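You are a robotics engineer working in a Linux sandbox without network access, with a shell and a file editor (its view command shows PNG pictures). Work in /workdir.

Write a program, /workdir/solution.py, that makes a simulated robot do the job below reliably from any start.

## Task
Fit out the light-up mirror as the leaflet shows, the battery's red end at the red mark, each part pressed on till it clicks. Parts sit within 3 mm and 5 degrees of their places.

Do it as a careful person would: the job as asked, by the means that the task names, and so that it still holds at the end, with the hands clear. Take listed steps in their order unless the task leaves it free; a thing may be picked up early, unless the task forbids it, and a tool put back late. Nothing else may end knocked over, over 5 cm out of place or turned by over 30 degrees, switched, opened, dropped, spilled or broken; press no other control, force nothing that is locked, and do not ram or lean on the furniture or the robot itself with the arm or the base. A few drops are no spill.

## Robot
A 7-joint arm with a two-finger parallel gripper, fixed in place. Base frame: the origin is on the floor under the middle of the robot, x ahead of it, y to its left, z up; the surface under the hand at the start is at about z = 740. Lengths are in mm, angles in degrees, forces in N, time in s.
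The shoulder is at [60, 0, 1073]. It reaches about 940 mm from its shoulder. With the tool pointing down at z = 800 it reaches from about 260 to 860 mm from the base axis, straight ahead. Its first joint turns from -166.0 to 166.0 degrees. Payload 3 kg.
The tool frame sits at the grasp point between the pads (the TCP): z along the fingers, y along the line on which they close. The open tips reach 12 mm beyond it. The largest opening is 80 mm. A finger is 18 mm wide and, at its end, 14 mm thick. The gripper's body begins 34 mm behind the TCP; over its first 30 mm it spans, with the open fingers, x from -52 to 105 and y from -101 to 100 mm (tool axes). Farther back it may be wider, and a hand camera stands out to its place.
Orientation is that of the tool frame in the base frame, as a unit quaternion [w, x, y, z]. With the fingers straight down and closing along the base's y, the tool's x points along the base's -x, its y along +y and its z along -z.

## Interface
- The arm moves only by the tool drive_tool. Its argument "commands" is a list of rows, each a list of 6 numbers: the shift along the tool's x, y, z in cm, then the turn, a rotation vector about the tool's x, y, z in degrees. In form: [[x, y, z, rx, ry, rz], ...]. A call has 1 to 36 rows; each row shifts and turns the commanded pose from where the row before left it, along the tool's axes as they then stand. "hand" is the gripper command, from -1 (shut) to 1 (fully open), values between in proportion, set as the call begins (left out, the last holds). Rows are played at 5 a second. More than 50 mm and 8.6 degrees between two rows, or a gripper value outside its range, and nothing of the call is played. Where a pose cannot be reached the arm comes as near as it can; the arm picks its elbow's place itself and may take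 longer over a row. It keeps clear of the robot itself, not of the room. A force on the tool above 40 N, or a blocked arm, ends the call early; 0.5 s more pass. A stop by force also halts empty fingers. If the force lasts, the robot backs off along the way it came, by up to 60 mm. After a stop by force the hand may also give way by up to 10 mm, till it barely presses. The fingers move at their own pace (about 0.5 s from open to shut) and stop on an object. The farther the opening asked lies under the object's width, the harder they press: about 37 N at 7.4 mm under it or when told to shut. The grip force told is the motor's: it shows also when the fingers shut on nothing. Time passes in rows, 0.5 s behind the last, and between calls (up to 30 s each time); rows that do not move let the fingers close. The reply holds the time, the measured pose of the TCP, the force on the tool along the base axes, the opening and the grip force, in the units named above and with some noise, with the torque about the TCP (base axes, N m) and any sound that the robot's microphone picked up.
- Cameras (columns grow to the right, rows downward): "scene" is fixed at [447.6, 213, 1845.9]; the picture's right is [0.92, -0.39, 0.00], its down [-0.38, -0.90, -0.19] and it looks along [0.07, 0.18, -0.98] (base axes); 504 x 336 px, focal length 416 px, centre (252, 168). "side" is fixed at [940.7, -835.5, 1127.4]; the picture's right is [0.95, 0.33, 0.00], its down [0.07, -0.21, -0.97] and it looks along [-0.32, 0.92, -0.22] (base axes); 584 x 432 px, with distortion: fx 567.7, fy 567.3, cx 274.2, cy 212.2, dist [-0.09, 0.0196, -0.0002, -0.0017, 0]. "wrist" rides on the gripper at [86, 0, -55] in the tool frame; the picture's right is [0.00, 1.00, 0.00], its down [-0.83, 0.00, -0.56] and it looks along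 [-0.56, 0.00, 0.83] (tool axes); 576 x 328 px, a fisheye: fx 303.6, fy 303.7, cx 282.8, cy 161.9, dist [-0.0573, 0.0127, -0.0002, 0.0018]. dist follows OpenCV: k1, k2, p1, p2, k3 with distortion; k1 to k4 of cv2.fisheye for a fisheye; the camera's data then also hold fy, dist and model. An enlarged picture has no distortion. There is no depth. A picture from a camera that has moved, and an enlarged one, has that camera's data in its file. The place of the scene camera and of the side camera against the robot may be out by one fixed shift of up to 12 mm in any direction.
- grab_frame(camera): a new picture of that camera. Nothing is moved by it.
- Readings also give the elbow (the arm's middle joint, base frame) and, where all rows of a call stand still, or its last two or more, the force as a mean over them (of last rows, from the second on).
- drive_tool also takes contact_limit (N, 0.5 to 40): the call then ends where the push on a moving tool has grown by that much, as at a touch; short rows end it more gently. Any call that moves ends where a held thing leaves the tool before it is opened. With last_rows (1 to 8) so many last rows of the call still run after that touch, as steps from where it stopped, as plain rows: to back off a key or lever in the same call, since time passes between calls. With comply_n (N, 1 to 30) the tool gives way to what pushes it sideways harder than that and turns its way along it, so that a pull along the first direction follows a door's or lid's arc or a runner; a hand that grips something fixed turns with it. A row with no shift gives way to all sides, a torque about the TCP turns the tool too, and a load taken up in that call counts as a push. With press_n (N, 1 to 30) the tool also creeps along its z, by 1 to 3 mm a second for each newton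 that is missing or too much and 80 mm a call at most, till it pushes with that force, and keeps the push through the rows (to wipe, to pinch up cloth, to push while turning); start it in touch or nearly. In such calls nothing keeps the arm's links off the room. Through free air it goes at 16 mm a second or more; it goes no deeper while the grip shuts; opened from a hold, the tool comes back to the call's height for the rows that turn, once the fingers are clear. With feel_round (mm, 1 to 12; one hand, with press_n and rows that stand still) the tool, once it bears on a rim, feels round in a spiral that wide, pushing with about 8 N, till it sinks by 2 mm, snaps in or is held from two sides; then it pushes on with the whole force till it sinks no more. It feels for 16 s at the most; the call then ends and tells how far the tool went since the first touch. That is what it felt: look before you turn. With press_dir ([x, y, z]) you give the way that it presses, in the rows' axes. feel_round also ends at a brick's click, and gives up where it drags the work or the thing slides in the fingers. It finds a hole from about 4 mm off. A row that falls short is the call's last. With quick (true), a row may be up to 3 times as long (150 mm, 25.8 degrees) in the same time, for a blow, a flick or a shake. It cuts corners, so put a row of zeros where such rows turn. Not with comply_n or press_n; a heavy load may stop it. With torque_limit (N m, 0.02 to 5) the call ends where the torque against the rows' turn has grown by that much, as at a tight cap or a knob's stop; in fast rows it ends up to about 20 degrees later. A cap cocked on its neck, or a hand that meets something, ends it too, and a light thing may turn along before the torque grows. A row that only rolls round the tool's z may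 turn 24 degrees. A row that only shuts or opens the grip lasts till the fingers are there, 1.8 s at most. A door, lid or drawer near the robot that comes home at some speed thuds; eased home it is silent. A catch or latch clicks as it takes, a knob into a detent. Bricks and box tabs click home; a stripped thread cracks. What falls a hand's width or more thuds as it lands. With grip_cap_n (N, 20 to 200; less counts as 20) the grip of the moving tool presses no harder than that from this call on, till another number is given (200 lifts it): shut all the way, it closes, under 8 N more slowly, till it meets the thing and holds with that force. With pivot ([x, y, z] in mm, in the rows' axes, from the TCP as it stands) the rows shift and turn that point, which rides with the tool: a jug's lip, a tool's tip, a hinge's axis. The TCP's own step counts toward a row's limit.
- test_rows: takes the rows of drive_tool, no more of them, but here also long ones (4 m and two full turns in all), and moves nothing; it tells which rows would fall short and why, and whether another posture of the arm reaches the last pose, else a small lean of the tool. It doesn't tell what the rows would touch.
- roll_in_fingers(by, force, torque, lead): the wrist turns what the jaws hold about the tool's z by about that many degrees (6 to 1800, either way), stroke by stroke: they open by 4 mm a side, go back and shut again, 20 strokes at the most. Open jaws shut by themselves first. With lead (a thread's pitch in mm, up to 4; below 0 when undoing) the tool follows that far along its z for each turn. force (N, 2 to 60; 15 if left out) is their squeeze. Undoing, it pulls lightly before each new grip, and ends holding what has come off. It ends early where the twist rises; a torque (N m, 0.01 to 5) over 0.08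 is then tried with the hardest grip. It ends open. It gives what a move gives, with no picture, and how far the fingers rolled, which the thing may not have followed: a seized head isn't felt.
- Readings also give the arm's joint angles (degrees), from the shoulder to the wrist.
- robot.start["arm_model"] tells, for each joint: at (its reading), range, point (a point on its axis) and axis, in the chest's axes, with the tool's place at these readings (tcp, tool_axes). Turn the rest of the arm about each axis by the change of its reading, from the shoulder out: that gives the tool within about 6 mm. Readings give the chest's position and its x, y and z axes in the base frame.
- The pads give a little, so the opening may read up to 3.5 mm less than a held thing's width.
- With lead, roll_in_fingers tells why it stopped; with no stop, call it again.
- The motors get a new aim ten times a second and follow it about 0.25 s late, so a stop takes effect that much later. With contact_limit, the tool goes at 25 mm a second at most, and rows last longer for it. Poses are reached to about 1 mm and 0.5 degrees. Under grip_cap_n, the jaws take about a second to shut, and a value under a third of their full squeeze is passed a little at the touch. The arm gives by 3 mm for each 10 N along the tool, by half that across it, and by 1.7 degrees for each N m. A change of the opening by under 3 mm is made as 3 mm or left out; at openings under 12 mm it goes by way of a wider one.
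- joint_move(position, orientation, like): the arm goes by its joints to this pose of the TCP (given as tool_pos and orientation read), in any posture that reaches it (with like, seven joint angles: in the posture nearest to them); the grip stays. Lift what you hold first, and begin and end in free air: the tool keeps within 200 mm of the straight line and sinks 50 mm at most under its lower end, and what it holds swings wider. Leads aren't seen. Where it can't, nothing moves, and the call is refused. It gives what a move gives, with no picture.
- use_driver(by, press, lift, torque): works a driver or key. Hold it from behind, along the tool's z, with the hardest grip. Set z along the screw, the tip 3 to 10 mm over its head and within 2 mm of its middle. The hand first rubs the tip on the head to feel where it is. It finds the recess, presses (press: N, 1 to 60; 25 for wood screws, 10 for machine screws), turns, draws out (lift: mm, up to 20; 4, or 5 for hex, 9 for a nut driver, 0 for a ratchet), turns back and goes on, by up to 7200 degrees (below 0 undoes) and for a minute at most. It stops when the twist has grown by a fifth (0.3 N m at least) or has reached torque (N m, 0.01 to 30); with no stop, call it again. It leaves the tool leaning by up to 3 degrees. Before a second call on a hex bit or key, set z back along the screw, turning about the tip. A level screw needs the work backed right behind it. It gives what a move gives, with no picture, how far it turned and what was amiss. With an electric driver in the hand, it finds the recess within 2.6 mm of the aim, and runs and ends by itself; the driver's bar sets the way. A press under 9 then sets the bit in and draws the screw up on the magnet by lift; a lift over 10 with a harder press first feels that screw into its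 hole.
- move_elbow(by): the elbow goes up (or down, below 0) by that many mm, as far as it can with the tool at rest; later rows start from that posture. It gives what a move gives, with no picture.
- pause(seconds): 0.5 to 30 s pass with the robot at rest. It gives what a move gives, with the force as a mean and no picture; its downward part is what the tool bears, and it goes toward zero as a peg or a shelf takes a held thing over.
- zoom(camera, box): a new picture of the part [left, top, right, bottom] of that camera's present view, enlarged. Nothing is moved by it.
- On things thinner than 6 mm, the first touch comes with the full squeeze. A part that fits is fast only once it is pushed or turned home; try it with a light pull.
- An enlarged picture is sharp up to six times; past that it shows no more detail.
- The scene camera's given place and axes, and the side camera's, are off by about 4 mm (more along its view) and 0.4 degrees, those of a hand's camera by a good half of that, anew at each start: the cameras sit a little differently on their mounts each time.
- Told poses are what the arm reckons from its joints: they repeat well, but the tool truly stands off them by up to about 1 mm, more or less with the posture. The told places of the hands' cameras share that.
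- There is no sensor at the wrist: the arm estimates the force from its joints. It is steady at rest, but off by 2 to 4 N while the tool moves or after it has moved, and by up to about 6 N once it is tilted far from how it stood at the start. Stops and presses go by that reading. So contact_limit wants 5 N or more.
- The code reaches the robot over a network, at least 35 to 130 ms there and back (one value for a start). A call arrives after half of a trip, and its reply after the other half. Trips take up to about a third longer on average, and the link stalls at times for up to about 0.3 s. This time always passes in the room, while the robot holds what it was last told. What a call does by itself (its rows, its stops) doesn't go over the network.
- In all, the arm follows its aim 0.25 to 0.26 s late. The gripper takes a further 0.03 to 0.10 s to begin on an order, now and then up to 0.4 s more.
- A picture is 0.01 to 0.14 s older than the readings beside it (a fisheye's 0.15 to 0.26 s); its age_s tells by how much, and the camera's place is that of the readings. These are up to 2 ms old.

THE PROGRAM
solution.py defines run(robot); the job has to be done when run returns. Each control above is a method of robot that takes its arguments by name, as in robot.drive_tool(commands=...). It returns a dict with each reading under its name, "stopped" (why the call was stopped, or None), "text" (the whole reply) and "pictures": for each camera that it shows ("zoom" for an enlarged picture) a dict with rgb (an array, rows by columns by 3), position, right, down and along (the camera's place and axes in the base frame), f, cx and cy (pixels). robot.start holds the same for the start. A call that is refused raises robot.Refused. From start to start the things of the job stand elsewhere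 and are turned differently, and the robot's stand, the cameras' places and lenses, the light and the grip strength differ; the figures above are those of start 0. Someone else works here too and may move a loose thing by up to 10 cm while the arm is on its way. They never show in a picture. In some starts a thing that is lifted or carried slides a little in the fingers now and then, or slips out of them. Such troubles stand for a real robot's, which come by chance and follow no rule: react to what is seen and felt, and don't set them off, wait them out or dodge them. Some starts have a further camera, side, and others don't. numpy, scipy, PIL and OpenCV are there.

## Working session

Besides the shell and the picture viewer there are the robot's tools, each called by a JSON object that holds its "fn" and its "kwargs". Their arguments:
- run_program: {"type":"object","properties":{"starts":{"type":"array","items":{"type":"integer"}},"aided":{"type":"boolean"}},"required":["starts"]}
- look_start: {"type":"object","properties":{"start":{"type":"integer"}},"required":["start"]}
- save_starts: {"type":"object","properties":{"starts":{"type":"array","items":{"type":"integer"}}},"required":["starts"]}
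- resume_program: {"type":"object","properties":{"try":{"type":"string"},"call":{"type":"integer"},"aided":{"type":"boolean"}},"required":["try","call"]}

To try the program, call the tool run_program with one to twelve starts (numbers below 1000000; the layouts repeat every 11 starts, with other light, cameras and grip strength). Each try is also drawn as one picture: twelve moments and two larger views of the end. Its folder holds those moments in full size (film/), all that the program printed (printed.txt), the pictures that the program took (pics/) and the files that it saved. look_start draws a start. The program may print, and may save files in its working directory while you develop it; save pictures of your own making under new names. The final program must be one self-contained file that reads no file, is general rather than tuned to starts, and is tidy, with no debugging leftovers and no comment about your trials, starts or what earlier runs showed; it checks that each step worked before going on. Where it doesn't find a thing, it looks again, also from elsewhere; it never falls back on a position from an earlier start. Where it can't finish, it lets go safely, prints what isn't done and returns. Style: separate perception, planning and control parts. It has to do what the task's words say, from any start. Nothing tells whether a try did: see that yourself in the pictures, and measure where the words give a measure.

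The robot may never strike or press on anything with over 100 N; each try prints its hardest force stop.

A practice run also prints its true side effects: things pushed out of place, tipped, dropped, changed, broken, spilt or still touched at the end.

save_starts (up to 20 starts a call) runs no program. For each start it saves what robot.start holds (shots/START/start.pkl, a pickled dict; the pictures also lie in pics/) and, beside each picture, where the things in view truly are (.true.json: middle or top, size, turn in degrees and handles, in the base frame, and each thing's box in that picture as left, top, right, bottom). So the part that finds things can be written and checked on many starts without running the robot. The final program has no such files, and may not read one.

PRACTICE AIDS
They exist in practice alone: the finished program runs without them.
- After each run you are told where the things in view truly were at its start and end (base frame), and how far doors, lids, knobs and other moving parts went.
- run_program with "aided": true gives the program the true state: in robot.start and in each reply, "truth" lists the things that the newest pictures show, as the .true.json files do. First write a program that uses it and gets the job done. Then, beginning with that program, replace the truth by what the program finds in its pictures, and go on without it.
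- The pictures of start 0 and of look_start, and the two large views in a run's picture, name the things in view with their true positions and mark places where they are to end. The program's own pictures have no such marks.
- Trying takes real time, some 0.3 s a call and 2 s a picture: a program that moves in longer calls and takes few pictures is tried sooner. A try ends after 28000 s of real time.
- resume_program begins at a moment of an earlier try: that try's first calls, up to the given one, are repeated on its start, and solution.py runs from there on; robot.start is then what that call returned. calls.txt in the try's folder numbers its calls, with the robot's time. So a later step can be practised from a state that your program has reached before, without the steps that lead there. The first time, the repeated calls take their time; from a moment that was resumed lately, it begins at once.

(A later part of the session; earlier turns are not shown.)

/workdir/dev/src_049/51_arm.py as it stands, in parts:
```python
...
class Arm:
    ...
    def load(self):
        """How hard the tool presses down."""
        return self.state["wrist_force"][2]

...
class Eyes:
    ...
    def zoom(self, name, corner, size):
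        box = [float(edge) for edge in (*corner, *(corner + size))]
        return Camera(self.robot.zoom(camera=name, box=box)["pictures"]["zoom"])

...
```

View /workdir/m1.png

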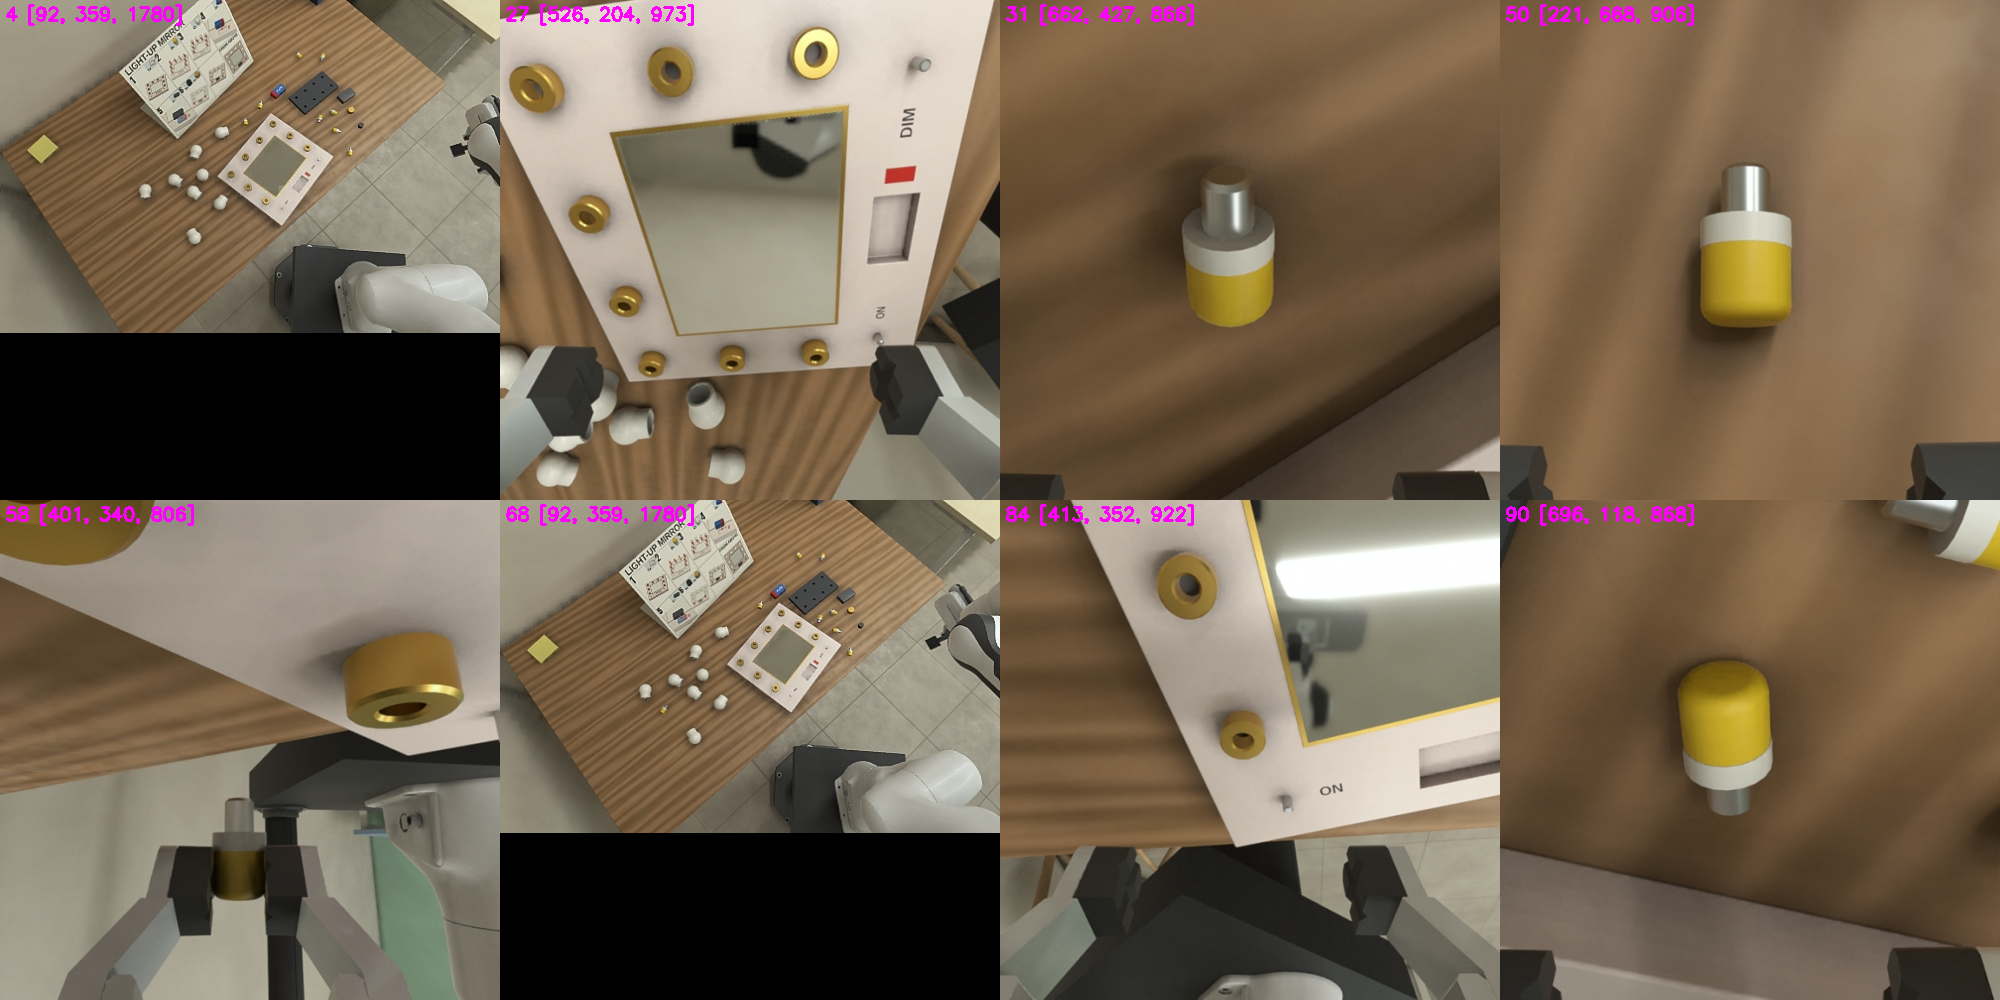

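View /workdir/m2.png

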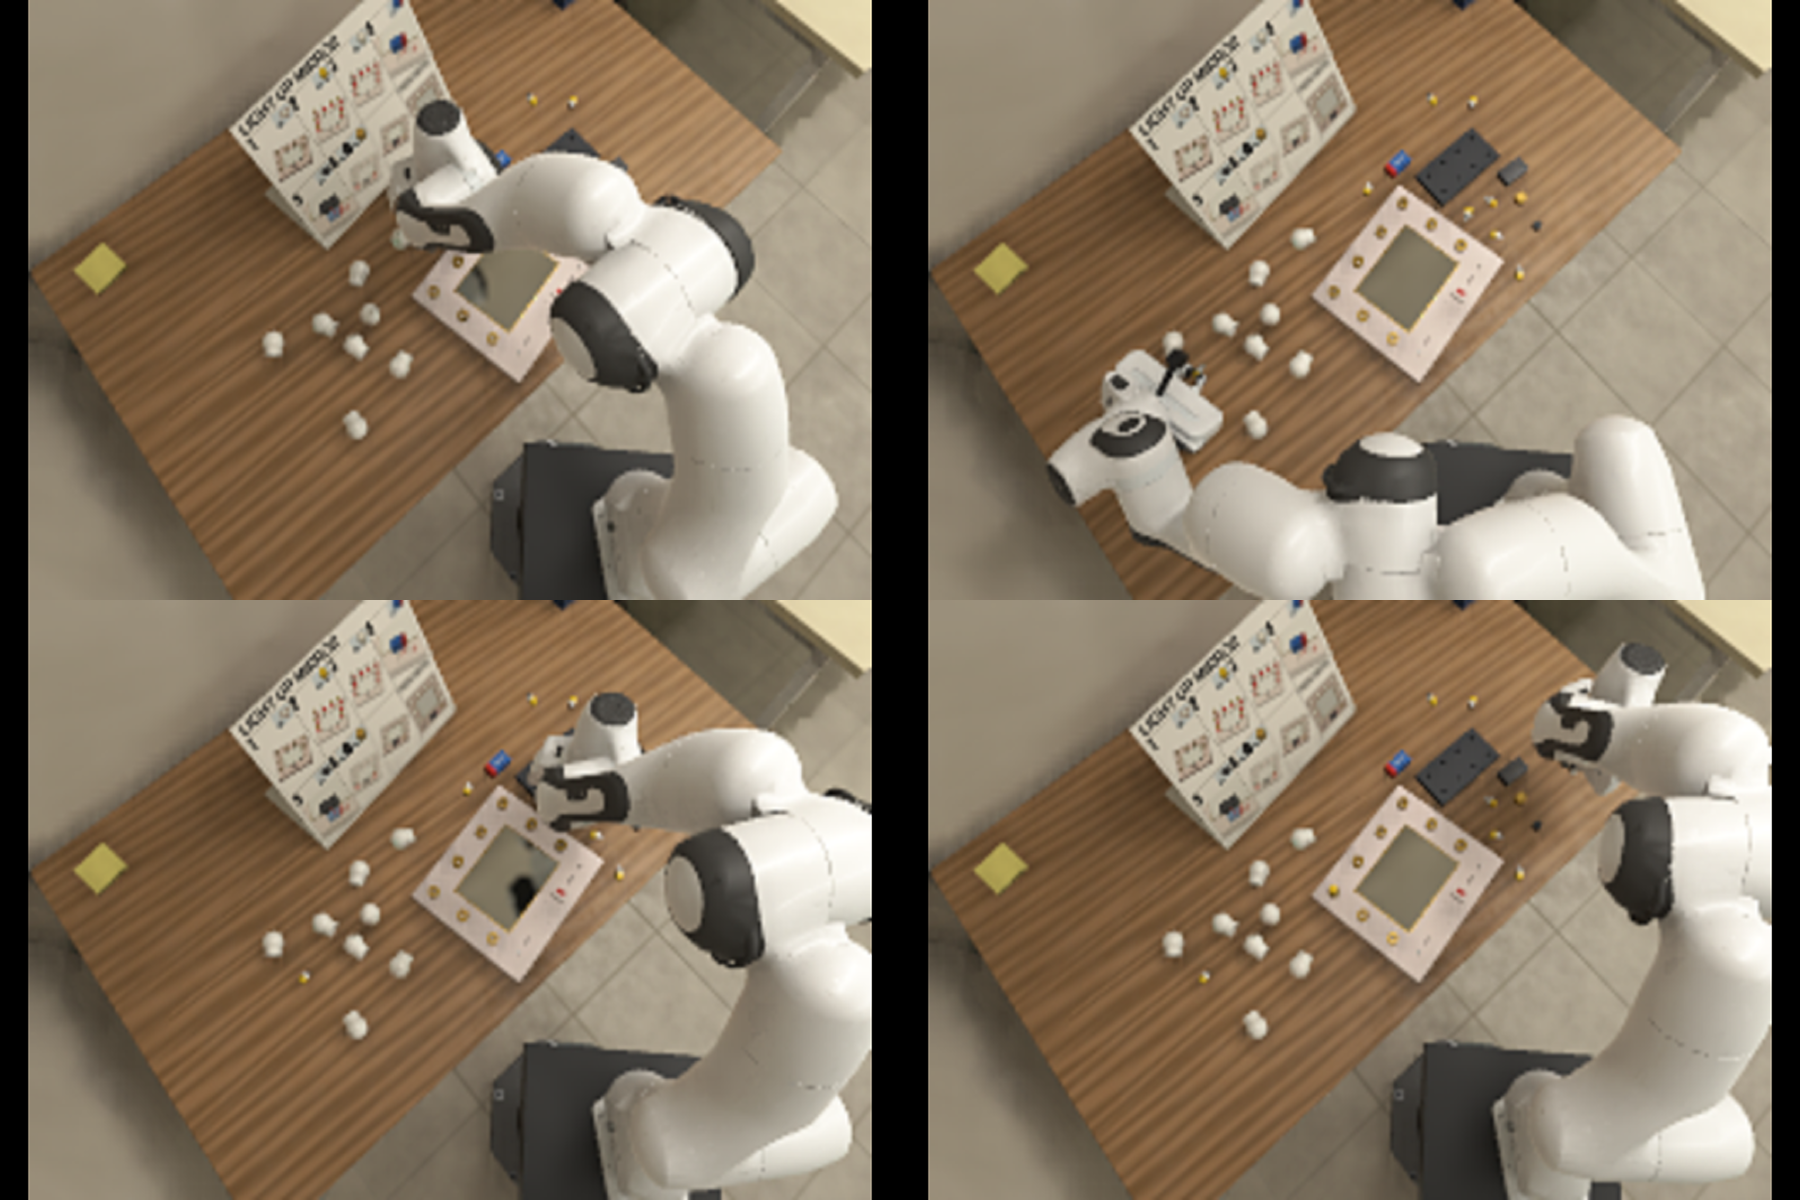

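```bash
cd /workdir && python - <<'EOF'
import cv2,numpy as np,glob,json
def grid(ims,w):
    while len(ims)%w: ims.append(ims[0]*0)
    return np.vstack([np.hstack(ims[i:i+w]) for i in range(0,len(ims),w)])
ends=[];bats=[]
for r in sorted(glob.glob('runs/050_*')):
    im=cv2.imread(sorted(glob.glob(r+'/film/*.png'))[-1])
    im=cv2.resize(im,(640,400)); cv2.putText(im,r[-3:],(25,25),0,.8,(255,0,255),2); ends.append(im)
    # last close picture that still shows much battery blue
    for f in sorted(glob.glob(r+'/pics/*zoom.png'))[::-1]:
        j=json.load(open(f[:-3]+'json'))
        if j['position'][2]>1100: continue
        p=cv2.imread(f); b,g,rr=p.astype(int).transpose(2,0,1)
        blue=((b>rr+45)&(b>g+15)).mean(); red=((rr>2.2*g)&(rr>2.2*b)&(rr>110)).mean()
        if j['f']<900 and (blue>0.0005):
            p=cv2.resize(p,(440,440),interpolation=cv2.INTER_AREA); cv2.putText(p,r[-3:]+' '+f.split('/')[-1][:4],(5,22),0,.7,(255,0,255),2); bats.append(p); break
cv2.imwrite('m1.png',grid(ends,3)); cv2.imwrite('m2.png',grid(bats,4))
EOF
```

```text
(no output)
```

View /workdir/m1.png

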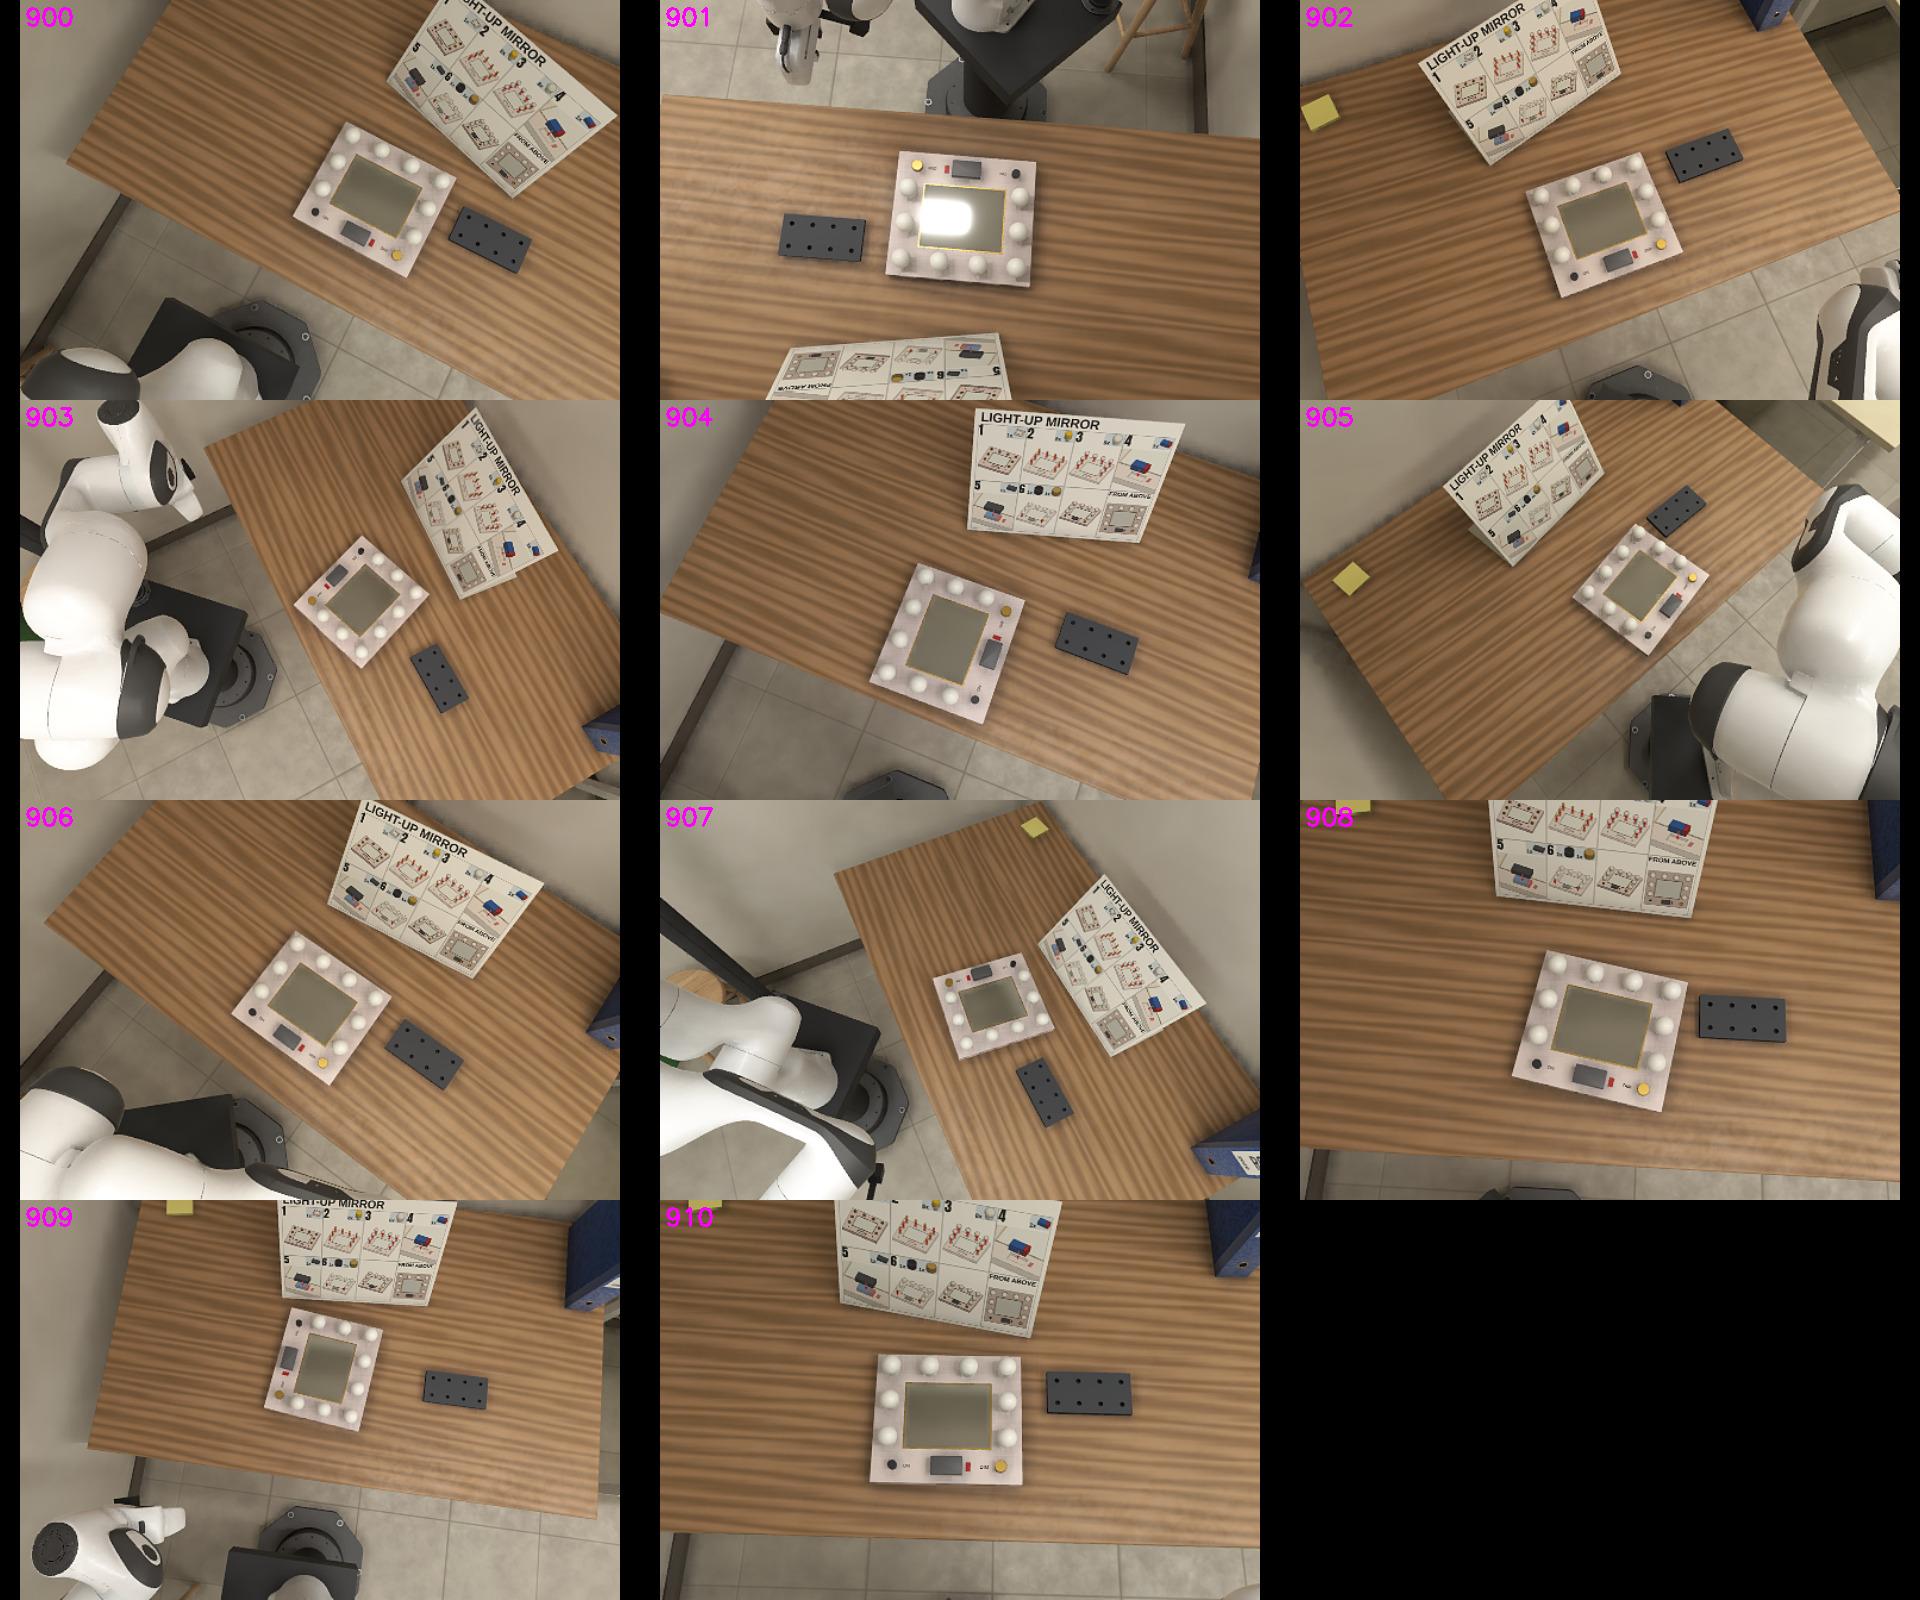

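View /workdir/m2.png

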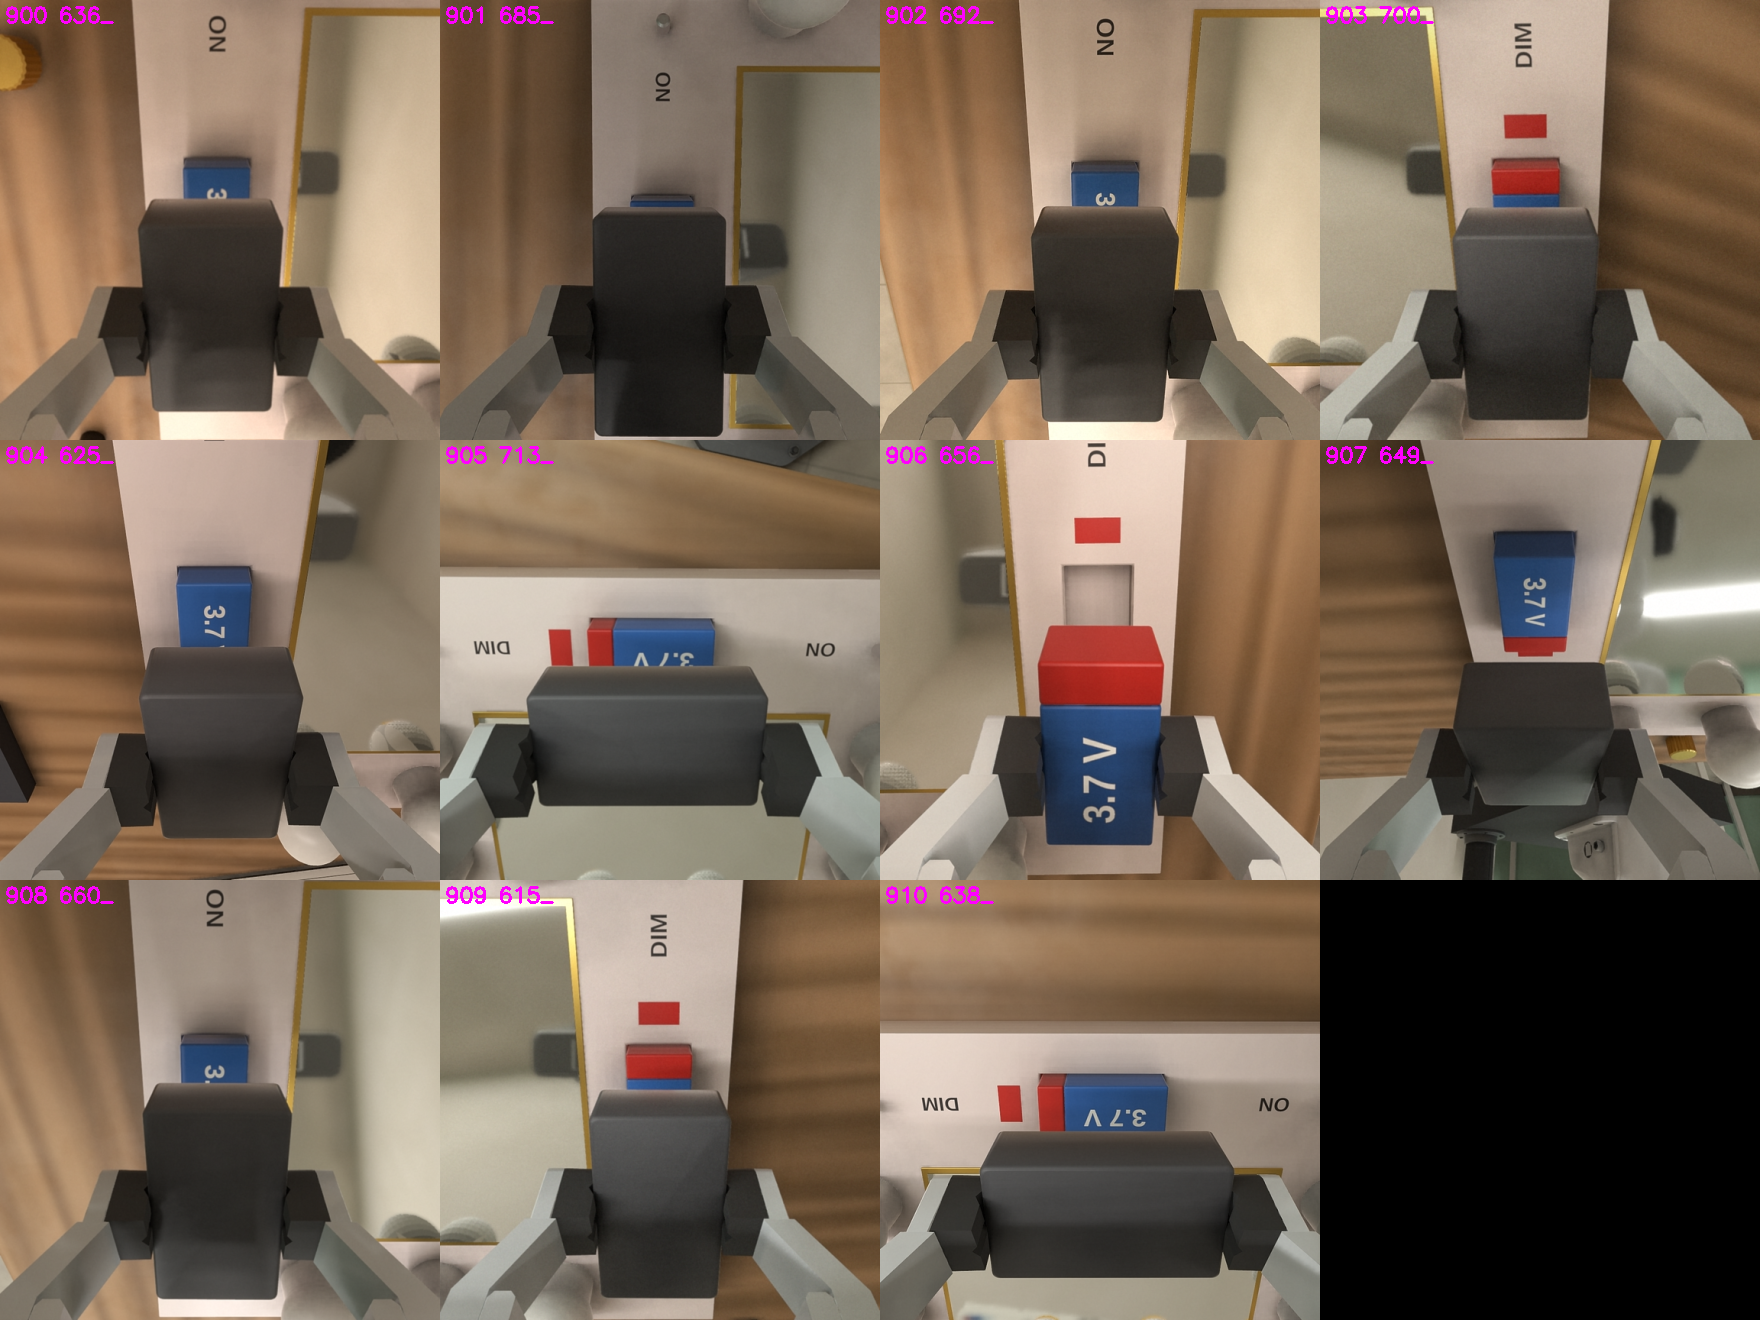

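```bash
cd /workdir && python - <<'EOF'
import numpy as np
S=np.array([(-116,100),(-39,100),(39,100),(116,100),(-116,27),(116,27),(-116,-46),(116,-46)],float)
D={900:(590,-108,-91,"541 -223 614 -225 691 -72 689 -150 620 7 687 -227 693 5 547 9"),
901:(430,363,-45,"583 351 479 248 474 461 529 405 531 299 420 516 368 464 316 413"),
902:(491,362,-46,"590 404 377 413 592 298 540 247 481 515 644 349 429 464 535 460"),
903:(482,349,-116,"521 201 555 270 390 265 491 473 456 233 623 410 557 441 589 340"),
904:(410,448,46,"257 433 418 601 310 383 362 332 365 545 471 550 523 499 311 489"),
905:(459,265,-34,"529 162 337 293 611 282 420 413 570 222 548 326 379 353 483 370"),
906:(395,396,-45,"332 496 438 494 280 444 493 440 497 333 446 281 548 385 383 548"),
907:(463,400,-142,"556 345 433 250 527 507 344 365 494 297 388 307 616 392 571 450"),
908:(525,303,-55,"585 392 422 372 630 328 554 181 674 264 482 413 542 455 614 223"),
909:(684,31,173,"711 -73 634 -64 557 -56 574 89 788 -82 565 17 804 63 796 -10"),
910:(398,467,-45,"448 353 551 457 499 405 440 566 496 511 385 620 283 516 334 568")}
for k,(x,y,a,s) in D.items():
    P=np.array(s.split(),float).reshape(-1,2); c,n=np.cos(np.radians(a)),np.sin(np.radians(a))
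    d=np.linalg.norm(P[:,None]-(S@np.array([[c,n],[-n,c]])+[x,y]),axis=2)
    print(k,'sockets',len(set(d.argmin(1))),'worst %.1f mm'%d.min(1).max())
EOF
cmp solution.py runs/050_start910/solution.py && echo same; grep -l "Not done\|Stopped" runs/050_*/printed.txt; cat runs/050_*/printed.txt | sort | uniq -c; rm -rf dev/src_050; cp -r src dev/src_050
```

```text
900 sockets 8 worst 1.6 mm
901 sockets 8 worst 1.3 mm
902 sockets 8 worst 1.6 mm
903 sockets 8 worst 0.7 mm
904 sockets 8 worst 1.1 mm
905 sockets 8 worst 1.3 mm
906 sockets 8 worst 1.6 mm
907 sockets 8 worst 1.1 mm
908 sockets 8 worst 1.7 mm
909 sockets 8 worst 1.9 mm
910 sockets 8 worst 1.7 mm
same
      1 button: the frame is not where it was
      1 cover: the part has shifted in the fingers
      1 globe: no click was heard
      1 globe: the fingers did not close on the part
      1 globe: the part is not where it was seen
      2 globe: the part slipped out
      1 knob: the part slipped out
      1 lamp: the fingers did not close on the part
      2 lamp: the frame is not where it was
      1 lamp: the part is not where it was seen
```

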